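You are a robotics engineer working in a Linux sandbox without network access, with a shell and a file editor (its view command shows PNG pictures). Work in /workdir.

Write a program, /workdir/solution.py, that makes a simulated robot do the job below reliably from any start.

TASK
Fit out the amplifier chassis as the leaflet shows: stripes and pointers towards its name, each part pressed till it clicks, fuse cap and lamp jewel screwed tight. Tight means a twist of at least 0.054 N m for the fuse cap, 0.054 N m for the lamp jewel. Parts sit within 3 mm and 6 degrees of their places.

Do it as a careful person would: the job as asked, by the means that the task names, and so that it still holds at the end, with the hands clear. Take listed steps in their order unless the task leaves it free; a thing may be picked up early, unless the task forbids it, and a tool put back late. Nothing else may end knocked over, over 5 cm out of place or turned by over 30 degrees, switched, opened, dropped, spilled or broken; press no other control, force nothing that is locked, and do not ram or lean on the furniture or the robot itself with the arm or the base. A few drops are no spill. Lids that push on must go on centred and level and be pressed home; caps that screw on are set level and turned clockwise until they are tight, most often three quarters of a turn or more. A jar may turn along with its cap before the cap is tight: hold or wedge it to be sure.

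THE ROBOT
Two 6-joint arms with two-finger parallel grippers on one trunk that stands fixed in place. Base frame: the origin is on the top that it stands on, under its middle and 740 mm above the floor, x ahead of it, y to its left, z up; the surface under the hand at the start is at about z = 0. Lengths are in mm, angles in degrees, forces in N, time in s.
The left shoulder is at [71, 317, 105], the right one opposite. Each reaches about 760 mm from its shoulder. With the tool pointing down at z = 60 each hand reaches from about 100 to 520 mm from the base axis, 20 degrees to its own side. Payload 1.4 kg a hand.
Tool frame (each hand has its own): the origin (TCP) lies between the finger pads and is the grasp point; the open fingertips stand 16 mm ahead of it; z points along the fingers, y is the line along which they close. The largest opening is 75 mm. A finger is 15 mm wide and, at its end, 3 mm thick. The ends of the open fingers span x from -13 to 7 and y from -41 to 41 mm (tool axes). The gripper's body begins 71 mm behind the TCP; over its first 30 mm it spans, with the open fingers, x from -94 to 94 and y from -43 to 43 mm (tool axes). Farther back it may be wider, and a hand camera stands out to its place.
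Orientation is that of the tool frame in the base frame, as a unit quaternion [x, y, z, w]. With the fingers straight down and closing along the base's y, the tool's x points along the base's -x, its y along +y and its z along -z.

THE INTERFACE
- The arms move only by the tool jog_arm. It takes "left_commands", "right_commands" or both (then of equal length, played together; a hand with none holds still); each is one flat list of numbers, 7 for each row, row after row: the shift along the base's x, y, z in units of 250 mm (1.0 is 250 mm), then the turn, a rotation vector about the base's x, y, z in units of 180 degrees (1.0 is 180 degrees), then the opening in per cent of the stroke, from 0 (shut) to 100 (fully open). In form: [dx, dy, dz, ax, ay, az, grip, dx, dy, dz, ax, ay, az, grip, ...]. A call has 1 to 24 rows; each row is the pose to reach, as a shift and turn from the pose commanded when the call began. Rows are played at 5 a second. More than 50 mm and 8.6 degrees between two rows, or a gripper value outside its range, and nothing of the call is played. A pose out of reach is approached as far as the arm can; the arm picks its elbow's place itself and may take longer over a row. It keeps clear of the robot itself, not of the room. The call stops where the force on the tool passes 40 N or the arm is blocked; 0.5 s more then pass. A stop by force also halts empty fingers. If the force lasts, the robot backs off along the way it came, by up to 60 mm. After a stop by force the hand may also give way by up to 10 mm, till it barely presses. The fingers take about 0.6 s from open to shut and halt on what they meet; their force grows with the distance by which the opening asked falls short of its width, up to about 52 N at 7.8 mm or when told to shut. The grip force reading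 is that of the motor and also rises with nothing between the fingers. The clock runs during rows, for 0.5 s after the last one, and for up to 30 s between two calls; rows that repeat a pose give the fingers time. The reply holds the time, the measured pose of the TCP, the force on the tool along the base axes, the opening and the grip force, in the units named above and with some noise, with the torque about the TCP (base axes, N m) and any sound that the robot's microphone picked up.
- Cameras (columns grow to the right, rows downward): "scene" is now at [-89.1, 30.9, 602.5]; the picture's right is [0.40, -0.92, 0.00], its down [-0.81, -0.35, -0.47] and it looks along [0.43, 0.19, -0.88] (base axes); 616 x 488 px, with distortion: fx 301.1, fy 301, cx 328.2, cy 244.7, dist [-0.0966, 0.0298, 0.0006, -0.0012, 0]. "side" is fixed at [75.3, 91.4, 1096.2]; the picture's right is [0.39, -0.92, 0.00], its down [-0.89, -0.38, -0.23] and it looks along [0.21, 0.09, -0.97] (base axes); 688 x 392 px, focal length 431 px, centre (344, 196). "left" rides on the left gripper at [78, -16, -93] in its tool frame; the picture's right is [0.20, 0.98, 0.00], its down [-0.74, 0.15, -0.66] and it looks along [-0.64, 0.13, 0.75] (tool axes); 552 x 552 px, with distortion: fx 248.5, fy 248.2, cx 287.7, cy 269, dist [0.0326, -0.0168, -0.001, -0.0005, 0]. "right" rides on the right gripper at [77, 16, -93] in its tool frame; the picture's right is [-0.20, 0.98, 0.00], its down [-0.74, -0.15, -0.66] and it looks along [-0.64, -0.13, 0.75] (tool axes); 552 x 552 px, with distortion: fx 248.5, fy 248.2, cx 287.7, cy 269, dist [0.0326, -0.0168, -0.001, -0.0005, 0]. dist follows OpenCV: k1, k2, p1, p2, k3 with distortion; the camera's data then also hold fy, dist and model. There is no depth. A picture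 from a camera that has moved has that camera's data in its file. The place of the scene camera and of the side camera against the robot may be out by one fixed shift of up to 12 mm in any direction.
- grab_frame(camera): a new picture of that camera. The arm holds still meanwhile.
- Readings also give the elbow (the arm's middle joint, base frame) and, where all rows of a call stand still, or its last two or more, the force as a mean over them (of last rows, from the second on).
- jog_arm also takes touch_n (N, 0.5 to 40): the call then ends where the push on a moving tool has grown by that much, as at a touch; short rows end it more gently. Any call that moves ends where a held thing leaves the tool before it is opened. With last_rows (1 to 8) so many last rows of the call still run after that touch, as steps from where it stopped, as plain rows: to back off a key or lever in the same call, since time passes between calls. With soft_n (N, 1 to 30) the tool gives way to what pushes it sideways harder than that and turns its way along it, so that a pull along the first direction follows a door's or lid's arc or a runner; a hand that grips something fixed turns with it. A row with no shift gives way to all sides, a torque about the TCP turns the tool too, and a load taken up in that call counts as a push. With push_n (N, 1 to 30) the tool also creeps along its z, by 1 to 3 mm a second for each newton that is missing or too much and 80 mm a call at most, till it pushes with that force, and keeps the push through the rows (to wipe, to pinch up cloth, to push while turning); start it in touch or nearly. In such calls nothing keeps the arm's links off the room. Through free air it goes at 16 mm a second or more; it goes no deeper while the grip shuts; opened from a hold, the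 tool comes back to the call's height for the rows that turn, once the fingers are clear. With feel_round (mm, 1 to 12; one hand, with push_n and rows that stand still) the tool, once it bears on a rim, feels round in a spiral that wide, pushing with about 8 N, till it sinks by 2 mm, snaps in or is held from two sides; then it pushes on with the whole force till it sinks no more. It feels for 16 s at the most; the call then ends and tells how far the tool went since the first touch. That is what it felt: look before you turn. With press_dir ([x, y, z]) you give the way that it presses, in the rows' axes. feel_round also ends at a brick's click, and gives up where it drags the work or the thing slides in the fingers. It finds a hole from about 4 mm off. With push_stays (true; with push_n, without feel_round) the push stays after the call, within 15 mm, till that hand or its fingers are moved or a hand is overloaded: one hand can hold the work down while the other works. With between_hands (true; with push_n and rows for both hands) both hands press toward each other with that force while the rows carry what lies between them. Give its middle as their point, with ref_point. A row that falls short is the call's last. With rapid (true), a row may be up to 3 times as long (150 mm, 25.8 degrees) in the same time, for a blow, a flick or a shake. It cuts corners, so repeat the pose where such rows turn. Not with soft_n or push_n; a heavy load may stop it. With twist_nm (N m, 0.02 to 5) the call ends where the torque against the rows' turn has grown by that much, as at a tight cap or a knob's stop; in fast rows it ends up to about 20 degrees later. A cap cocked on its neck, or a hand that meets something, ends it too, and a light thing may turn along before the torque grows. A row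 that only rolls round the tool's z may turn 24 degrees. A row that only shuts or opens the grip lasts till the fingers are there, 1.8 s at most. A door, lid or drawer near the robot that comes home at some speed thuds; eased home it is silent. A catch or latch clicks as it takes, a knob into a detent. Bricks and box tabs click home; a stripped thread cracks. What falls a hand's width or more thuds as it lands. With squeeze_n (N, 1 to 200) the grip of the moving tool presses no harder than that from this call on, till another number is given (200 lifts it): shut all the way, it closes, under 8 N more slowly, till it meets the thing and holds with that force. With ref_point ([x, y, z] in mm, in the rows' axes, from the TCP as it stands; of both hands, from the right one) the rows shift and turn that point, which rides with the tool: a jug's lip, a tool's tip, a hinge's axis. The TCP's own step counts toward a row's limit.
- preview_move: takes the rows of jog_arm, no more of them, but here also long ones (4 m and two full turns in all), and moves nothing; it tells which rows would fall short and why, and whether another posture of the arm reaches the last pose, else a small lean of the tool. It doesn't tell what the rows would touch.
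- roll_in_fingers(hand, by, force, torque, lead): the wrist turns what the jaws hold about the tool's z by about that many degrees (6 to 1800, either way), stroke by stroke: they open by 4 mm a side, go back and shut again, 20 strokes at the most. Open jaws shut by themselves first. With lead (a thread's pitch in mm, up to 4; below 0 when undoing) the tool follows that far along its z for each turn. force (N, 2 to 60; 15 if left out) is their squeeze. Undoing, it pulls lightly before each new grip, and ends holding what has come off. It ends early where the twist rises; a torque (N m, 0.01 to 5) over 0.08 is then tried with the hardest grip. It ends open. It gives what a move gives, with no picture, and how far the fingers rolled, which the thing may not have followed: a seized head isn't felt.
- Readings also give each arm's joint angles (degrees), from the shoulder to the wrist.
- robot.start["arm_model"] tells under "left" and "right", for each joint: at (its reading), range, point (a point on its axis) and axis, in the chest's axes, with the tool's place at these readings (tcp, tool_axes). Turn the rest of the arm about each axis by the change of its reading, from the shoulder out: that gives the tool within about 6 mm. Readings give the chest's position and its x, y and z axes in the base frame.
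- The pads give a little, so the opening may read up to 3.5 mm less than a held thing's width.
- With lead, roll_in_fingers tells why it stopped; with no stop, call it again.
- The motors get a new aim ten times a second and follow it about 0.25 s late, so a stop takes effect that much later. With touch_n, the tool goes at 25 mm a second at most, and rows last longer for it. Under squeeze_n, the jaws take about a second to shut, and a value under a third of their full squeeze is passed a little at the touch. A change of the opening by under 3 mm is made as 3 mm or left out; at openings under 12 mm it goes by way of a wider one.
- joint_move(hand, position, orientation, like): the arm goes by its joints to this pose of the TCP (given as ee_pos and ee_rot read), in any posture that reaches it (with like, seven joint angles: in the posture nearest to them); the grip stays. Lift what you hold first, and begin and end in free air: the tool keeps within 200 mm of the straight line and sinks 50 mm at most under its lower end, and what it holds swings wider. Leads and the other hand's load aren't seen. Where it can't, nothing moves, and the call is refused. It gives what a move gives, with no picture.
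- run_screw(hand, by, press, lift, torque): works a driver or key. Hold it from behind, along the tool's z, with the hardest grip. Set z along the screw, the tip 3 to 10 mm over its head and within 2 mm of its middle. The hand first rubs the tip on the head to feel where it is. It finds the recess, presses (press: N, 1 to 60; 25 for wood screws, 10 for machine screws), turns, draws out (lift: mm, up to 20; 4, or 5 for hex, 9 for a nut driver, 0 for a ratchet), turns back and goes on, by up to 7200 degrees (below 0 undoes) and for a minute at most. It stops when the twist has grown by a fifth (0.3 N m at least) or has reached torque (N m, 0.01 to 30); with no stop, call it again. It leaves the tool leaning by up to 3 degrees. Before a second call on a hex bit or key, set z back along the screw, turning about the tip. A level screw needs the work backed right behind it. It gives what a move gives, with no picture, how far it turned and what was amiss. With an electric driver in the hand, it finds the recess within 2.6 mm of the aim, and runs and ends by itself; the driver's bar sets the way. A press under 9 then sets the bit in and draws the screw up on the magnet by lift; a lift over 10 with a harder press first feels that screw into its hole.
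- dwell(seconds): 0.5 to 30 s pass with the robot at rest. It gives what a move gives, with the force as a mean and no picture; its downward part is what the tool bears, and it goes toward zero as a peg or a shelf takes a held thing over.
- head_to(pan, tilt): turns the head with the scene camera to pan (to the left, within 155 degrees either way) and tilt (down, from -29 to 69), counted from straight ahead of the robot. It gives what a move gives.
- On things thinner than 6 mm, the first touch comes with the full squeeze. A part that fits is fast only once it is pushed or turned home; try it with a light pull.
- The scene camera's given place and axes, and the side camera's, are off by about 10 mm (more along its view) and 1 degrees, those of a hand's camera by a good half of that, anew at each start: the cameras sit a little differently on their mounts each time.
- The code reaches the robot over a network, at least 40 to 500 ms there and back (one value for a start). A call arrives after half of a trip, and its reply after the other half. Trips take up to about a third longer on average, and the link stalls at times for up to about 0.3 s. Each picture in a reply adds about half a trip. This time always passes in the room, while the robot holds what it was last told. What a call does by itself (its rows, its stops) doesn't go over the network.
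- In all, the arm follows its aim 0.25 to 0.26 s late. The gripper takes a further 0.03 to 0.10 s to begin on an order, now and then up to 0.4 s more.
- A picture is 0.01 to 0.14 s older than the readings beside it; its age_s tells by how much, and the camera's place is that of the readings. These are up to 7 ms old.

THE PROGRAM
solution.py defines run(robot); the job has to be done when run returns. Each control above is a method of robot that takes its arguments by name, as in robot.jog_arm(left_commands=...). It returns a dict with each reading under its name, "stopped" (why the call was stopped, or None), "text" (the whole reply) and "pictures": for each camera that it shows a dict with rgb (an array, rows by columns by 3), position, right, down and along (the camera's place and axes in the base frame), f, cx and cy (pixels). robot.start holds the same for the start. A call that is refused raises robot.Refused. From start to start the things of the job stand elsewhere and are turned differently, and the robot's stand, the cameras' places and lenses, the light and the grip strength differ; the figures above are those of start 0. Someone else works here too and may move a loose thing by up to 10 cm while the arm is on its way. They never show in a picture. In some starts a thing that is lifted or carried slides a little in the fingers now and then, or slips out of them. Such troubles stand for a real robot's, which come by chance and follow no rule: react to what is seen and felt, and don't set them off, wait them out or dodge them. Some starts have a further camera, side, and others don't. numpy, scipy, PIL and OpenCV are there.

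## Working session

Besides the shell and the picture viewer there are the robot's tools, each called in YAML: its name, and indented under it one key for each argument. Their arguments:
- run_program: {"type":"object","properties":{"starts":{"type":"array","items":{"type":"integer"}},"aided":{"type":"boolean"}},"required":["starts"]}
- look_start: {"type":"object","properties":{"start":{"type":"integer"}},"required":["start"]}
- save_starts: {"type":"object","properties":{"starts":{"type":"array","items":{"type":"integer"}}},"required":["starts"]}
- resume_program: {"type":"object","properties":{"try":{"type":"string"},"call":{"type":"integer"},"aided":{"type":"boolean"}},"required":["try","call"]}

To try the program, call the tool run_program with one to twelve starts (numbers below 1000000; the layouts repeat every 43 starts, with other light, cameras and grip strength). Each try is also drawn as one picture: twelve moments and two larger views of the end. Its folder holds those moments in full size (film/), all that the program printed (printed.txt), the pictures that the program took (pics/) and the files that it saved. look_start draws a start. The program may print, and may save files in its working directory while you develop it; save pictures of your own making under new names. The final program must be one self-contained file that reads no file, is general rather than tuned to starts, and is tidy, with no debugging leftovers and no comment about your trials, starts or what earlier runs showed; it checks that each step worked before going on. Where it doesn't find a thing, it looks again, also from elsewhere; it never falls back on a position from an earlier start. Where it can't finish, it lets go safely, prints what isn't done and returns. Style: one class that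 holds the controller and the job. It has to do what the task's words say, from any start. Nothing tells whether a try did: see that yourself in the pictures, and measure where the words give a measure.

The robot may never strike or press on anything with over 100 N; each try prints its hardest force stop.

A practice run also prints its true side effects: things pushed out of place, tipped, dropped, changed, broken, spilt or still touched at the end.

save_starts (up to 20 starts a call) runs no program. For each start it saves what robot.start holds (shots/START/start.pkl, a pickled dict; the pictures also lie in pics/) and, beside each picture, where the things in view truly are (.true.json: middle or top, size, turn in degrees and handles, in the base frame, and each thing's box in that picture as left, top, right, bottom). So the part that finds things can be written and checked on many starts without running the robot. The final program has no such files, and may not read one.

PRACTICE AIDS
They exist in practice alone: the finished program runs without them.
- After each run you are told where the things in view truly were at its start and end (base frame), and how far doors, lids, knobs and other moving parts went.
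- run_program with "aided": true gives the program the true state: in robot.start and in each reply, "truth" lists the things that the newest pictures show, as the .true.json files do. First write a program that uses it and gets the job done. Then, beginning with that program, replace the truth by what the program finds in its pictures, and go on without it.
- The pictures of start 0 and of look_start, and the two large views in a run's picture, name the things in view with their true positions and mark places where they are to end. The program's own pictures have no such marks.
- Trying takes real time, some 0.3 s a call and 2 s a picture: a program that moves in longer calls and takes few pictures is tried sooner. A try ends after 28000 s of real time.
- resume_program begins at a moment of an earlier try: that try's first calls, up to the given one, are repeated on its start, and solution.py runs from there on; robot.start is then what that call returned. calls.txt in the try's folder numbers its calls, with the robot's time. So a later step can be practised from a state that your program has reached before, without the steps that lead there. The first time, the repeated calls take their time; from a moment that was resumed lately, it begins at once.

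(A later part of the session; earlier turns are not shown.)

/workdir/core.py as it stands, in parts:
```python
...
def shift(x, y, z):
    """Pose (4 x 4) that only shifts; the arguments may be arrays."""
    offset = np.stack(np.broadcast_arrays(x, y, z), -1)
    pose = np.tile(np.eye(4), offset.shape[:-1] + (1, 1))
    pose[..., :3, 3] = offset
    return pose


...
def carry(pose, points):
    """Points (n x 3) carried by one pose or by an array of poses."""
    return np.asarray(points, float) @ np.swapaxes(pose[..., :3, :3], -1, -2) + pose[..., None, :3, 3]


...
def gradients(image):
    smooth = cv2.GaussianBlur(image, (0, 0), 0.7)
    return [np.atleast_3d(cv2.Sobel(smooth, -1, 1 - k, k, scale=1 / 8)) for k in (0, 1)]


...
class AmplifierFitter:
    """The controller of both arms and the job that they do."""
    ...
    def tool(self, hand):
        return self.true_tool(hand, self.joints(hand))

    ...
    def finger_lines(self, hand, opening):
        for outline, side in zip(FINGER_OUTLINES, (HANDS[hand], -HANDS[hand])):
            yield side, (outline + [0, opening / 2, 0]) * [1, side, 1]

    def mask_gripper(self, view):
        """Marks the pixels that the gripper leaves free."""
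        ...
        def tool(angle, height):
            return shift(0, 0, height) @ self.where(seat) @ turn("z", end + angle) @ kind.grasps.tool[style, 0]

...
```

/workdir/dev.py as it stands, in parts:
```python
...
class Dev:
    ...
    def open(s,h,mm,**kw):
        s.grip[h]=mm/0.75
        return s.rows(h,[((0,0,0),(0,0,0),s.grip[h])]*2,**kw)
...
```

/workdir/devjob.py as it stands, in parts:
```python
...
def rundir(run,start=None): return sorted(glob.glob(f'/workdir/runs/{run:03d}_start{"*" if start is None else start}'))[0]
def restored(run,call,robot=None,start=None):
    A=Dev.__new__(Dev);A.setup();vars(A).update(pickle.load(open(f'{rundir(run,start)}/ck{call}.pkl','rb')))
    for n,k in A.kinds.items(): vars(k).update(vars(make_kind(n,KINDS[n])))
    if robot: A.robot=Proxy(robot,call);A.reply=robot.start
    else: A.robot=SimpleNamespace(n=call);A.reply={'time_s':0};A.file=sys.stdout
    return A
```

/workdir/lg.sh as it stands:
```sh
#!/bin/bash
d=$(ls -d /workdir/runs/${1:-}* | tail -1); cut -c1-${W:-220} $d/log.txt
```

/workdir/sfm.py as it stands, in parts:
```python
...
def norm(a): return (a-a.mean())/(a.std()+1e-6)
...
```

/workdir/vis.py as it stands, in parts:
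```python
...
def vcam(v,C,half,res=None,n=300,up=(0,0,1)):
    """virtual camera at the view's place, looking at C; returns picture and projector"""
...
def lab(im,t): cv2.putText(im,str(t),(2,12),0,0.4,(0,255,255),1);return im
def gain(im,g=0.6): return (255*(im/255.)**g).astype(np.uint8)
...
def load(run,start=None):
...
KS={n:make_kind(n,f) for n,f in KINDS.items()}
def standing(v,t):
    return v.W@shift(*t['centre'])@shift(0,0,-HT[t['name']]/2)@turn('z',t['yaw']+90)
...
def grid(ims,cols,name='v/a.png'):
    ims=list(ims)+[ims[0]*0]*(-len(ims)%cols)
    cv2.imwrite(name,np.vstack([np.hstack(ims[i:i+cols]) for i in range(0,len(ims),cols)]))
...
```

```bash
cd /workdir; ./lg.sh | tail -n +18 | grep -v "  gap" | sed 's/ wob .*//' | cut -c1-190
```

```text
  43    94s === seat 0 filter capacitor cpu 19
  43    94s  plan filter capacitor [-0.5 230.3 -42.3] left cost 11.3 tilt 20 az -70 h 63 yaw 80 via [0.1 230.4 -43.0] 0.5s
  43    94s  plan filter capacitor [-0.1 390.8 -42.5] left cost 11.7 tilt 20 az -30 h 63 yaw 30 via [-0.2 390.4 -43.0] 0.5s
  43    94s PICK left filter capacitor at [-0.5 230.3 -42.3] yaw 73.9 tilt 0.7 | err [-0.4 0.7 0.7] true yaw 10 tilt 0 foot -43
  48   115s   measure True 1.71 filter capacitor at [0.3 230.0 -43.3] yaw 8.7 tilt 0.1 | err [0.2 0.1 -0.3] true yaw 10 tilt 0 foot -43 known marks 2
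  48   115s SETBACK a filter capacitor stands otherwise than it seemed
  48   115s === seat 0 filter capacitor cpu 21
  48   115s  plan filter capacitor [0.3 230.0 -43.3] left cost 3.2 tilt 20 az 0 h 63 yaw 0 final 0.3s
  48   115s  plan filter capacitor [-0.3 390.5 -42.5] left cost 11.7 tilt 20 az -30 h 63 yaw 30 via [-0.4 390.3 -43.0] 0.5s
  48   115s PICK left filter capacitor at [0.3 230.0 -43.3] yaw 8.7 tilt 0.1 | err [0.2 0.1 -0.3] true yaw 10 tilt 0 foot -43
  52   123s   measure True 1.66 filter capacitor at [-0.1 230.1 -43.2] yaw 9.0 tilt 0.2 | err [-0.0 0.1 -0.2] true yaw 10 tilt 0 foot -43 known marks 2
  56   132s   measure True 1.49 filter capacitor at [-0.3 230.0 -42.9] yaw 8.8 tilt 0.3 | err [-0.3 0.2 0.1] true yaw 10 tilt 0 foot -43 known marks 0
  58   137s   opening 31.7
  58   137s PUT [72.0 -31.0 0.0] yaw 0
  63   150s   held filter capacitor at [70.8 -33.9 26.1] yaw 0.4 tilt 0.5 | err [0.6 0.3 0.1] true yaw 1 tilt 0 foot 26 vs grip [0.3 -0.3 0.1 -0.1 -0.4 0.5] marks 3
  66   156s   held filter capacitor at [70.7 -31.3 18.7] yaw 0.1 tilt 0.2 | err [0.8 -0.3 -0.3] true yaw 0 tilt 0 foot 18 vs grip [0.2 -0.1 0.1 0.0 -0.2 0.8] marks 3
  68   162s   lower [1.1 0.0 8.8] F [0.9 -1.0 1.3]
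  71   168s    ! heard: snap
  72   171s   press True [0.8 0.6 -0.2]
  76   176s   measure True 1.37 filter capacitor at [71.8 -31.2 -0.4] yaw -0.6 tilt 0.2 | err [0.8 -0.3 -0.4] true yaw 0 tilt 0 foot 0 known marks 4
  76   176s === seat 1 filter capacitor cpu 24
  76   176s  plan filter capacitor [-1.0 390.6 -42.5] left cost 11.5 tilt 20 az -30 h 63 yaw 30 via [-0.2 230.2 -43.0] 0.6s
  76   176s PICK left filter capacitor at [-1.0 390.6 -42.5] yaw 27.8 tilt 0.2 | err [-1.1 0.5 0.5] true yaw 3 tilt 0 foot -43
  81   190s   measure True 1.62 filter capacitor at [0.7 389.9 -43.6] yaw 2.1 tilt 0.4 | err [0.8 0.1 -0.6] true yaw 3 tilt 0 foot -43 known marks 0
  81   190s SETBACK a filter capacitor stands otherwise than it seemed
  81   190s === seat 1 filter capacitor cpu 25
  81   190s  plan filter capacitor [0.7 389.9 -43.6] left cost 3.4 tilt 20 az 0 h 63 yaw 0 final 0.3s
  81   190s PICK left filter capacitor at [0.7 389.9 -43.6] yaw 2.1 tilt 0.4 | err [0.8 0.1 -0.6] true yaw 3 tilt 0 foot -43
  85   197s   measure True 1.56 filter capacitor at [0.7 389.9 -43.4] yaw 2.0 tilt 0.2 | err [0.7 -0.0 -0.4] true yaw 3 tilt 0 foot -43 known marks 0
  90   210s   measure True 1.36 filter capacitor at [0.5 390.2 -43.2] yaw 2.2 tilt 0.2 | err [0.4 0.1 -0.2] true yaw 3 tilt 0 foot -43 known marks 0
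  95   222s   measure True 1.34 filter capacitor at [0.3 389.7 -43.0] yaw 1.9 tilt 0.2 | err [0.3 -0.1 0.0] true yaw 3 tilt 0 foot -43 known marks 0
  97   226s   opening 31.7
  97   226s PUT [72.0 31.0 0.0] yaw 0
 100   235s   held filter capacitor at [70.8 30.9 25.3] yaw 1.0 tilt 0.4 | err [1.0 -0.2 0.3] true yaw 1 tilt 1 foot 25 vs grip [-0.4 -0.1 -0.1 0.0 -0.0 1.1] marks 2
 103   240s   held filter capacitor at [71.1 30.6 18.6] yaw -0.1 tilt 0.2 | err [0.2 -0.4 -0.4] true yaw 0 tilt 0 foot 18 vs grip [-0.4 -0.0 -0.1 0.1 -0.1 1.1] marks 2
 105   246s   lower [0.8 -0.2 8.2] F [-1.8 0.4 0.4]
 108   252s    ! heard: snap
 109   255s   press True [0.3 0.3 -0.6]
 113   260s   measure True 1.53 filter capacitor at [71.7 31.0 -0.3] yaw -0.1 tilt 0.2 | err [0.6 -0.1 -0.3] true yaw 0 tilt 0 foot 0 known marks 3
 113   260s === seat 2 power valve cpu 28
 113   260s  plan power valve [75.3 231.0 -42.8] left cost 2.7 tilt 20 az -10 h 69 yaw 0 final 0.2s
 113   260s  plan power valve [75.5 310.0 -43.0] left cost 2.8 tilt 20 az 0 h 69 yaw 0 final 0.2s
 113   260s PICK left power valve at [75.3 231.0 -42.8] yaw -3.9 tilt 0.2 | err [-1.9 1.0 0.2] true yaw -5 tilt 0 foot -43
 117   268s   measure True 1.56 power valve at [77.3 230.3 -43.4] yaw -4.8 tilt 0.1 | err [0.3 0.2 -0.4] true yaw -5 tilt 0 foot -43 known marks 0
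 120   274s   measure True 1.35 power valve at [76.2 230.3 -43.5] yaw -4.7 tilt 0.5 | err [-0.4 0.2 -0.5] true yaw -5 tilt 0 foot -43 known marks 0
 122   279s   opening 28.1
 122   279s PUT [0.0 -28.0 0.0] yaw 0
 125   287s   held power valve at [-0.5 -29.4 25.0] yaw -1.9 tilt 0.5 | err [0.4 -0.1 0.0] true yaw 0 tilt 0 foot 25 vs grip [1.0 -0.9 -0.7 -0.4 -0.4 -1.6] marks 7
 130   299s   held power valve at [0.7 -27.6 17.5] yaw 1.1 tilt 0.4 | err [0.5 0.2 -0.5] true yaw 2 tilt 0 foot 18 vs grip [1.5 -0.3 -1.0 0.1 -0.7 -0.4] marks 7
 132   305s   lower [1.2 -0.4 7.9] F [-0.5 0.9 2.0]
 136   313s    ! heard: snap
 137   316s   press True [0.3 0.0 -1.2]
 141   321s   measure True 1.26 power valve at [0.1 -28.1 -0.0] yaw 0.8 tilt 2.3 | err [-0.6 0.2 -0.1] true yaw 0 tilt 0 foot 0 known marks 10
 141   321s === seat 3 power valve cpu 31
 141   321s  plan power valve [75.5 310.0 -43.0] left cost 3.2 tilt 20 az 0 h 69 yaw 0 final 0.2s
 141   321s PICK left power valve at [75.5 310.0 -43.0] yaw -6.9 tilt 0.9 | err [-1.8 0.7 0.0] true yaw -7 tilt 0 foot -43
 145   331s   measure True 1.65 power valve at [77.1 310.1 -43.2] yaw -6.7 tilt 0.2 | err [-0.1 -0.0 -0.2] true yaw -7 tilt 0 foot -43 known marks 0
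 148   336s   measure True 1.32 power valve at [76.3 310.3 -43.1] yaw -6.5 tilt 0.3 | err [-0.5 0.2 -0.1] true yaw -7 tilt 0 foot -43 known marks 0
 150   341s   opening 28.4
 150   341s PUT [0.0 40.0 0.0] yaw 0
 153   348s   held power valve at [1.2 38.6 25.2] yaw -2.7 tilt 1.3 | err [0.4 -0.8 0.1] true yaw 0 tilt 1 foot 25 vs grip [1.4 -0.8 -0.8 -0.4 -1.1 -2.6] marks 5
 156   354s   held power valve at [0.2 40.3 17.5] yaw 0.6 tilt 0.3 | err [1.0 0.2 -0.5] true yaw 2 tilt 1 foot 17 vs grip [1.7 -0.4 -1.2 -0.1 -1.2 -1.9] marks 6
 158   360s   lower [2.4 -0.3 8.3] F [-0.5 -0.3 3.3]
 162   368s    ! heard: snap
 163   371s   press True [0.6 -0.2 -0.9]
 167   376s   measure True 1.21 power valve at [0.2 40.2 -0.4] yaw 1.4 tilt 1.3 | err [-0.6 -0.4 -0.4] true yaw 2 tilt 0 foot 0 known marks 7
 167   376s === seat 4 rectifier valve cpu 33
 167   376s  plan rectifier valve [74.9 391.0 -41.4] left cost 3.3 tilt 20 az -10 h 62 yaw 0 final 0.2s
 167   376s PICK left rectifier valve at [74.9 391.0 -41.4] yaw 8.2 tilt 0.4 | err [-1.9 0.8 1.6] true yaw 7 tilt 0 foot -43
 171   386s   measure True 1.51 rectifier valve at [76.8 390.5 -42.7] yaw 7.1 tilt 1.0 | err [0.7 0.4 0.3] true yaw 7 tilt 0 foot -43 known marks 0
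 176   398s   measure True 1.26 rectifier valve at [76.8 390.4 -43.6] yaw 6.7 tilt 0.4 | err [-0.5 0.5 -0.6] true yaw 7 tilt 0 foot -43 known marks 0
 179   404s   measure True 1.35 rectifier valve at [77.0 390.7 -43.5] yaw 7.3 tilt 0.5 | err [-0.4 0.4 -0.5] true yaw 7 tilt 0 foot -43 known marks 0
 181   408s   opening 37.3
 181   408s PUT [0.0 108.0 0.0] yaw 0
 185   419s   held rectifier valve at [0.6 107.5 26.0] yaw -0.0 tilt 1.3 | err [-0.2 0.2 0.0] true yaw 0 tilt 1 foot 25 vs grip [0.2 -0.4 -0.4 -0.8 -0.8 -0.1] marks 4
 188   425s   held rectifier valve at [-1.1 107.2 18.3] yaw 0.6 tilt 0.5 | err [0.4 0.2 0.3] true yaw 0 tilt 2 foot 17 vs grip [0.3 -0.1 -0.4 -0.6 -0.5 0.6] marks 4
 190   430s   lower [1.9 0.8 9.7] F [-0.2 -0.2 3.8]
 194   438s    ! heard: snap
 195   442s   press True [-0.3 0.9 -0.1]
 199   446s   measure True 1.08 rectifier valve at [-1.0 109.0 0.9] yaw 1.3 tilt 1.4 | err [0.0 0.4 0.8] true yaw -1 tilt 0 foot 0 known marks 7
 199   446s === seat 5 preamp valve cpu 36
 199   446s  plan preamp valve [-78.3 229.8 -40.2] left cost 13.3 tilt 0 az -10 h 38 yaw 20 via [-76.9 230.3 -41.0] 0.3s
 199   446s  plan preamp valve [-78.6 310.2 -40.5] left cost 13.3 tilt 0 az -250 h 38 yaw 30 via [-76.9 310.3 -41.0] 0.3s
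 199   446s  plan preamp valve [-78.5 390.0 -41.0] left cost 13.3 tilt 10 az -230 h 38 yaw 30 via [-77.0 390.3 -41.0] 0.3s
 199   446s PICK left preamp valve at [-78.6 310.2 -40.5] yaw 40.3 tilt 0.9 | err [-1.3 0.6 0.5] true yaw -12 tilt 0 foot -41
 205   464s   measure True 1.36 preamp valve at [-78.7 310.4 -41.1] yaw -19.5 tilt 0.9 | err [-1.4 0.7 -0.1] true yaw -12 tilt 0 foot -41  marks 0
 205   464s SETBACK a preamp valve stands otherwise than it seemed
 205   464s === seat 5 preamp valve cpu 37
 205   464s  plan preamp valve [-78.2 229.7 -40.2] left cost 13.3 tilt 0 az -10 h 38 yaw 20 via [-77.0 230.3 -41.0] 0.3s
 205   464s  plan preamp valve [-78.7 310.4 -41.1] left cost 13.3 tilt 0 az -220 h 38 yaw 10 via [-77.0 310.3 -41.0] 0.3s
 205   464s  plan preamp valve [-78.5 390.0 -41.0] left cost 13.3 tilt 10 az -80 h 38 yaw 30 via [-77.0 390.3 -41.0] 0.3s
 205   464s PICK left preamp valve at [-78.2 229.7 -40.2] yaw 67.1 tilt 1.1 | err [-1.2 0.3 0.8] true yaw 8 tilt 0 foot -41
 210   477s   measure True 1.27 preamp valve at [-77.8 228.3 -41.1] yaw 15.5 tilt 0.4 | err [-1.0 -1.8 -0.1] true yaw 8 tilt 0 foot -41 known marks 0
 210   477s SETBACK a preamp valve stands otherwise than it seemed
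 210   477s === seat 5 preamp valve cpu 38
 210   477s  plan preamp valve [-77.8 228.3 -41.1] left cost 4.0 tilt 0 az -90 h 38 yaw 0 final 0.2s
 210   477s  plan preamp valve [-78.5 310.3 -41.1] left cost 13.3 tilt 0 az -220 h 38 yaw 10 via [-77.1 310.3 -41.0] 0.3s
 210   477s  plan preamp valve [-78.3 389.9 -41.0] left cost 13.3 tilt 10 az -80 h 38 yaw 30 via [-77.0 390.3 -41.0] 0.3s
 210   477s PICK left preamp valve at [-77.8 228.3 -41.1] yaw 15.5 tilt 0.4 | err [-1.0 -1.8 -0.1] true yaw 8 tilt 0 foot -41
 216   493s   measure True 1.19 preamp valve at [-77.8 228.7 -41.1] yaw -3.4 tilt 1.1 | err [-0.4 -0.9 -0.1] true yaw 8 tilt 0 foot -41 known marks 2
 219   499s   measure True 1.35 preamp valve at [-77.2 228.8 -41.1] yaw -7.9 tilt 0.4 | err [-0.1 -1.1 -0.1] true yaw 8 tilt 0 foot -41 known marks 0
 221   503s   opening 19.8
 221   503s PUT [-70.0 18.0 2.0] yaw 0
 224   511s   held preamp valve at [-70.2 16.3 22.6] yaw -0.1 tilt 1.0 | err [0.7 -1.2 -0.4] true yaw 15 tilt 0 foot 23 vs grip [0.3 -1.1 -0.3 -0.8 -0.3 0.0] marks 8
 224   511s SETBACK a preamp valve sits too badly in the fingers
 224   511s PUT [-77.1 230.2 -41.0] yaw 170
 229   526s   held preamp valve at [-78.1 229.2 -20.9] yaw 170.2 tilt 0.6 | err [-0.1 1.5 0.1] true yaw -175 tilt 1 foot -21 vs grip [0.3 0.0 -0.0 0.0 -0.4 0.0] marks 0
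 232   531s   held preamp valve at [-79.3 231.4 -29.8] yaw 170.3 tilt 0.6 | err [-0.3 1.1 -0.8] true yaw -175 tilt 0 foot -29 vs grip [0.4 -0.6 -0.2 -0.3 -0.4 0.0] marks 0
 234   538s   lower [0.7 0.8 -0.6] F [-0.4 0.6 3.3]
 239   543s   measure True 1.26 preamp valve at [-77.0 231.1 -40.9] yaw 170.4 tilt 1.2 | err [-0.2 1.5 0.1] true yaw -175 tilt 0 foot -41 known marks 0
 239   543s === seat 5 preamp valve cpu 42
 239   543s  plan preamp valve [-77.0 231.1 -40.9] left cost 4.0 tilt 0 az -90 h 38 yaw 0 final 0.2s
 239   543s  plan preamp valve [-78.1 310.2 -41.1] left cost 13.3 tilt 0 az -220 h 38 yaw 10 via [-77.1 310.3 -41.0] 0.3s
 239   543s  plan preamp valve [-77.9 389.8 -41.0] left cost 13.3 tilt 10 az -80 h 38 yaw 30 via [-77.0 390.3 -41.0] 0.3s
 239   543s PICK left preamp valve at [-77.0 231.1 -40.9] yaw 170.4 tilt 1.2 | err [-0.2 1.5 0.1] true yaw -175 tilt 0 foot -41
 243   552s   measure True 1.11 preamp valve at [-76.4 228.1 -41.0] yaw 170.4 tilt 0.4 | err [0.5 -0.8 0.0] true yaw -175 tilt 0 foot -41 known marks 0
 246   557s   measure True 1.48 preamp valve at [-76.6 230.6 -40.8] yaw 170.4 tilt 0.5 | err [0.3 1.4 0.2] true yaw -175 tilt 0 foot -41 known marks 0
 249   563s   measure True 1.46 preamp valve at [-76.2 230.4 -40.7] yaw 170.4 tilt 0.9 | err [0.4 1.2 0.3] true yaw -175 tilt 0 foot -41 known marks 0
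 251   567s   opening 19.8
 251   567s PUT [-70.0 18.0 2.0] yaw 0
 255   578s   held preamp valve at [-71.2 16.3 23.3] yaw -0.0 tilt 1.2 | err [-0.2 -1.1 0.3] true yaw 15 tilt 1 foot 23 vs grip [0.1 -1.0 -0.3 -1.3 -0.4 0.0] marks 5
 258   584s   held preamp valve at [-70.8 18.0 15.0] yaw 0.1 tilt 0.4 | err [0.4 -0.9 -0.0] true yaw 15 tilt 2 foot 15 vs grip [0.1 -1.3 -0.3 -1.5 -0.4 0.0] marks 6
 260   589s   lower [1.3 -0.8 5.9] F [0.7 -0.5 4.3]
 266   601s   press False [1.3 -0.4 5.0]
 270   608s   held preamp valve at [-72.0 17.0 14.8] yaw -0.1 tilt 0.5 | err [0.3 -1.0 -0.2] true yaw 14 tilt 1 foot 15 vs grip [0.0 -1.4 -0.3 -1.5 -0.4 0.0] marks 6
 272   613s   lower [1.0 -0.8 5.5] F [-0.5 -0.4 3.1]
 278   626s   press False [0.9 -0.7 4.6]
 282   632s   held preamp valve at [-70.7 18.3 14.9] yaw 0.1 tilt 0.3 | err [0.4 -0.8 -0.1] true yaw 14 tilt 1 foot 15 vs grip [0.0 -1.5 -0.3 -1.7 -0.4 0.0] marks 6
 284   637s   lower [-0.2 -0.9 5.8] F [1.1 -0.2 3.5]
 290   650s   press False [-0.1 -0.2 4.5]
 294   656s   held preamp valve at [-69.5 17.7 15.4] yaw -0.1 tilt 0.2 | err [0.6 -1.3 -0.6] true yaw 14 tilt 1 foot 16 vs grip [0.1 -1.7 -0.3 -1.7 -0.5 0.0] marks 6
 296   661s   lower [0.4 0.3 6.3] F [0.9 -0.7 3.8]
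 302   674s   press False [0.5 0.3 6.0]
 307   684s   held preamp valve at [-72.7 17.2 15.5] yaw -0.3 tilt 0.8 | err [-0.3 -1.0 -0.5] true yaw 14 tilt 1 foot 16 vs grip [-0.0 -1.4 -0.4 -1.3 -0.2 0.0] marks 6
 309   689s   lower [1.1 -1.7 5.5] F [0.6 -1.5 3.2]
 315   701s   press False [1.1 -1.8 4.6]
 319   708s   held preamp valve at [-70.2 18.0 15.2] yaw 0.1 tilt 1.0 | err [-0.1 -1.5 -0.8] true yaw 14 tilt 0 foot 16 vs grip [0.2 -2.1 -0.3 -2.3 -0.5 0.0] marks 6
 321   713s   lower [1.4 -0.4 5.9] F [0.3 -0.5 2.6]
 327   725s   press False [1.3 0.2 4.5]
 331   732s   held preamp valve at [-71.3 16.3 15.5] yaw 0.0 tilt 0.7 | err [-0.2 -1.0 -0.5] true yaw 14 tilt 1 foot 16 vs grip [0.1 -1.8 -0.5 -1.8 -0.5 -0.0] marks 6
 333   737s   lower [-1.1 -2.4 5.3] F [-0.4 -0.5 4.1]
 339   750s   press False [-0.7 -2.0 4.2]
 345   763s   held preamp valve at [-67.7 19.4 15.5] yaw 0.2 tilt 0.2 | err [0.2 -1.7 -0.5] true yaw 13 tilt 0 foot 16 vs grip [0.2 -1.9 -0.4 -1.9 -0.6 -0.0] marks 6
 347   768s   lower [1.5 -0.3 6.0] F [-0.8 -0.2 3.1]
 353   781s   press False [1.7 -0.7 5.9]
 357   787s   held preamp valve at [-73.8 15.5 15.5] yaw 0.1 tilt 0.8 | err [0.6 -1.7 -0.5] true yaw 13 tilt 1 foot 16 vs grip [-0.1 -1.6 -0.2 -1.6 -0.1 -0.0] marks 6
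 359   792s   lower [0.8 -0.6 6.3] F [1.2 -0.6 4.0]
 365   805s   press False [1.0 -0.1 5.7]
 369   811s   held preamp valve at [-72.7 19.8 14.7] yaw 0.1 tilt 0.5 | err [0.3 -1.5 -1.3] true yaw 13 tilt 0 foot 15 vs grip [0.1 -1.4 -0.2 -1.4 -0.3 0.0] marks 5
 371   816s   lower [1.5 -0.0 6.2] F [-1.9 -0.6 1.5]
 377   829s   press False [1.4 0.5 5.7]
 378   831s SETBACK a preamp valve does not go into its place
 379   832s PUT [-77.2 230.3 -41.0] yaw 200
 383   844s   held preamp valve at [-78.2 229.8 -20.9] yaw -159.8 tilt 0.6 | err [-1.3 2.1 -0.9] true yaw -147 tilt 1 foot -20 vs grip [0.2 -1.6 -0.1 -1.0 -0.3 0.0] marks 0
 387   852s   held preamp valve at [-78.5 230.6 -28.9] yaw -160.0 tilt 0.6 | err [-0.4 1.3 -0.9] true yaw -147 tilt 1 foot -28 vs grip [0.2 -1.7 -0.0 -1.8 -0.3 0.0] marks 0
 389   859s   lower [1.2 1.3 -0.8] F [-0.2 0.6 3.1]
 394   865s   measure True 1.02 preamp valve at [-76.9 231.4 -41.0] yaw -160.1 tilt 0.5 | err [0.2 1.2 -0.0] true yaw -147 tilt 0 foot -41 known marks 0
 394   865s === seat 5 preamp valve cpu 49
 394   865s  plan preamp valve [-76.9 231.4 -41.0] left cost 4.0 tilt 0 az -90 h 38 yaw 0 final 0.2s
 394   865s  plan preamp valve [-77.7 310.2 -41.1] left cost 13.3 tilt 0 az -220 h 38 yaw 10 via [-77.2 310.3 -41.0] 0.3s
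 394   865s  plan preamp valve [-77.5 389.8 -41.0] left cost 13.4 tilt 10 az -230 h 38 yaw 30 via [-77.1 390.3 -41.0] 0.3s
 394   865s PICK left preamp valve at [-76.9 231.4 -41.0] yaw -160.1 tilt 0.5 | err [0.2 1.2 -0.0] true yaw -147 tilt 0 foot -41
 398   872s   measure False 0.94 preamp valve at [-76.9 231.4 -41.0] yaw -160.1 tilt 0.5 | err [0.2 1.2 -0.0] true yaw -147 tilt 0 foot -41 known marks 0
 399   874s SETBACK a preamp valve is not where it was
 399   874s === seat 5 preamp valve cpu 50
 415   899s   measure True 1.48 preamp valve at [-75.9 230.5 -40.8] yaw -94.1 tilt 0.6 | err [0.9 0.3 0.1] true yaw -147 tilt 0 foot -41  marks 0
 415   899s  plan preamp valve [-75.9 230.5 -40.8] left cost 13.2 tilt 0 az 80 h 38 yaw 10 via [-77.3 230.3 -41.0] 0.3s
 415   899s  plan preamp valve [-77.7 310.2 -41.1] left cost 13.3 tilt 0 az -220 h 38 yaw 10 via [-77.2 310.3 -41.0] 0.3s
 415   899s  plan preamp valve [-77.4 389.8 -41.0] left cost 13.4 tilt 10 az -230 h 38 yaw 30 via [-77.1 390.3 -41.0] 0.3s
 415   899s PICK left preamp valve at [-75.9 230.5 -40.8] yaw -94.1 tilt 0.6 | err [0.9 0.3 0.1] true yaw -147 tilt 0 foot -41
 421   917s   measure True 1.23 preamp valve at [-75.8 230.2 -41.1] yaw 178.1 tilt 0.5 | err [0.9 0.3 -0.1] true yaw -147 tilt 0 foot -41  marks 5
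 421   917s SETBACK a preamp valve stands otherwise than it seemed
 421   917s === seat 5 preamp valve cpu 55
 421   917s  plan preamp valve [-75.8 230.2 -41.1] left cost 13.3 tilt 0 az -70 h 38 yaw 40 via [-77.4 230.2 -41.0] 0.3s
 421   917s  plan preamp valve [-77.8 310.2 -41.1] left cost 13.3 tilt 0 az -220 h 38 yaw 10 via [-77.4 310.2 -41.0] 0.3s
 421   917s  plan preamp valve [-77.5 389.8 -41.0] left cost 13.4 tilt 10 az -230 h 38 yaw 30 via [-77.3 390.2 -41.0] 0.3s
 421   917s PICK left preamp valve at [-75.8 230.2 -41.1] yaw 178.1 tilt 0.5 | err [0.9 0.3 -0.1] true yaw -147 tilt 0 foot -41
 427   935s   measure False 0.96 preamp valve at [-75.8 230.2 -41.1] yaw 178.1 tilt 0.5 | err [1.0 0.3 -0.1] true yaw -147 tilt 0 foot -41  marks 0
 428   937s SETBACK a preamp valve is not where it was
 428   937s exit
 428   937s done 5 cpu 56
```

```bash
cd /workdir && cat > rv.py <<'E'
"""offline access to the views of a job run"""
from vis import *
import devjob,glob
from devjob import rundir,restored,f1
def views(run,start=None,calls=None):
    d=rundir(run,start);out=[]
    for w in pickle.load(open(d+'/views.pkl','rb')):
        if calls is not None and w['call'] not in calls: continue
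        v=SimpleNamespace(**w);v.rgb=np.ascontiguousarray(cv2.imread(f"{d}/pics/{v.call:03d}_{v.camera}.png")[...,::-1]).astype(np.float32)
        v.grey=v.rgb.mean(2);v.free=np.ones(v.grey.shape,np.float32);v.gradients=gradients(v.rgb)
        c=v.places[0][:3,3];v.W=v.places[0]@shift(-(290 if c[0]<315 else 340),-round(c[1]/50)*50,-50)
        AmplifierFitter.mask_gripper(SimpleNamespace(finger_lines=lambda h,o:AmplifierFitter.finger_lines(None,h,o)),v)
        out.append(v)
    return out
def state(run,v,start=None):
    cks=sorted(int(f.split('ck')[-1][:-4]) for f in glob.glob(rundir(run,start)+'/ck*.pkl'))
    A=restored(run,max([c for c in cks if c<=v.call] or cks[:1]),None,start);A.places=list(v.places);A.truth=v.truth
    for p,(n,pose,sunk) in zip(A.parts,v.parts): p.pose=pose;p.sunk=sunk
    return A
def nearest(v,name):
    ts=[t for t in v.truth if t['name']==name]
    return min(ts,key=lambda t:np.linalg.norm(carry(v.W,[t['centre']])[0]-v.tool[:3,3]))
E
ls runs/026_start0/pics | head -30 | tr '\n' ' '; python3 - <<'E'
from rv import *
V=views(26,calls=(205,210,216,219,224,232,239,255,258,398))
k=KS['preamp valve'];ims=[]
for v in V:
    t=nearest(v,k.name);P=standing(v,t)
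    im,pr=vcam(v,carry(P,[(0,0,30)])[0],34,n=400);ims.append(lab(np.ascontiguousarray(gain(im,0.7)[:,60:340]),f'{v.call} {t["yaw"]+90}'))
grid(ims,5)
E
```

```text
000_left.json 000_left.png 000_right.json 000_right.png 000_scene.json 000_scene.png 000_side.json 000_side.png 001_left.json 001_left.png 003_right.json 003_right.png 009_right.json 009_right.png 015_right.json 015_right.png 019_right.json 019_right.png 023_right.json 023_right.png 027_right.json 027_right.png 033_left.json 033_left.png 037_left.json 037_left.png 041_left.json 041_left.png 046_left.json 046_left.png [ WARN:0@0.276] global loadsave.cpp:275 findDecoder imread_('/workdir/runs/026_start0/pics/205_left.png'): can't open/read file: check file path/integrity
Traceback (most recent call last):
  File "<stdin>", line 2, in <module>
  File "/workdir/rv.py", line 9, in views
    v=SimpleNamespace(**w);v.rgb=np.ascontiguousarray(cv2.imread(f"{d}/pics/{v.call:03d}_{v.camera}.png")[...,::-1]).astype(np.float32)
                                                      ~~~~~~~~~~~~~~~~~~~~~~~~~~~~~~~~~~~~~~~~~~~~~~~~~~~^^^^^^^^^^
TypeError: 'NoneType' object is not subscriptable
```

View /workdir/v/a.png

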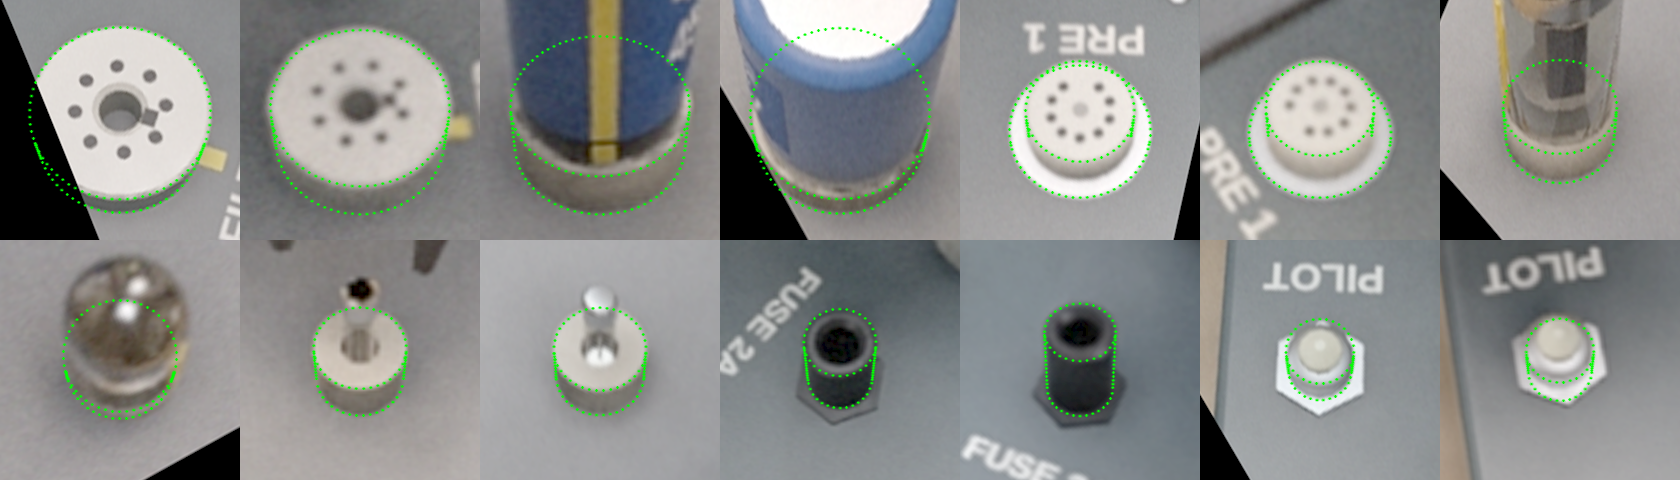

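```bash
cd /workdir && ls runs/026_start0/pics | grep png | tr '\n' ' '; grep -n grab runs/026_start0/calls.txt | awk '{print $1}' | cut -d: -f2 | tr '\n' ' '
```

```text
000_left.png 000_right.png 000_scene.png 000_side.png 001_left.png 003_right.png 009_right.png 015_right.png 019_right.png 023_right.png 027_right.png 033_left.png 037_left.png 041_left.png 046_left.png 051_left.png 056_left.png 063_left.png 068_left.png 074_left.png 083_left.png 086_left.png 098_left.png 104_left.png 109_left.png 115_left.png 121_left.png 127_left.png 130_left.png 142_left.png 146_left.png 150_left.png 155_left.png 161_left.png 174_left.png 178_left.png 181_left.png 187_left.png 190_left.png 202_left.png 207_left.png 212_left.png 216_left.png 222_left.png 225_left.png 237_left.png 244_left.png 250_left.png 256_left.png 260_left.png 265_left.png 271_left.png 274_left.png 281_left.png 285_left.png 289_left.png 292_left.png 298_left.png 302_left.png 314_left.png 327_left.png 340_left.png 353_left.png 366_left.png 379_left.png 394_left.png 406_left.png 419_left.png 434_left.png 438_left.png 445_left.png 449_left.png 454_left.png 458_left.png 463_left.png 467_left.png 473_left.png 479_left.png 1 3 8 12 15 18 21 25 28 31 35 39 43 48 52 56 63 66 76 81 85 90 95 100 103 113 117 120 125 130 141 145 148 153 156 167 171 176 179 185 188 199 205 210 216 219 224 229 232 239 243 246 249 255 258 270 282 294 307 319 331 345 357 369 383 387 394 398 403 407 411 415 421 427 
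```

```bash
cd /workdir && python3 - <<'E'
p='rv.py';s=open(p).read()
s=s.replace("""d=rundir(run,start);out=[]
""","""d=rundir(run,start);out=[]
    grabs=[int(l.split()[0]) for l in open(d+'/calls.txt') if 'grab_frame' in l]
    pics=sorted((f for f in glob.glob(d+'/pics/*.png') if int(f.split('/')[-1].split('_')[0])),key=lambda f:int(f.split('/')[-1].split('_')[0]))
    name=dict(zip(grabs[::-1],pics[::-1]))
""").replace("""f"{d}/pics/{v.call:03d}_{v.camera}.png\"""","name[v.call]")
open(p,'w').write(s)
E
python3 - <<'E'
from rv import *
V=views(26,calls=(205,210,216,219,224,232,239,255,258,398))
k=KS['preamp valve'];ims=[]
for v in V:
    t=nearest(v,k.name);P=standing(v,t)
    im,pr=vcam(v,carry(P,[(0,0,30)])[0],34,n=400);ims.append(lab(np.ascontiguousarray(gain(im,0.7)[:,60:340]),f'{v.call} {t["yaw"]+90}'))
grid(ims,5)
E
```

```text
(no output)
```

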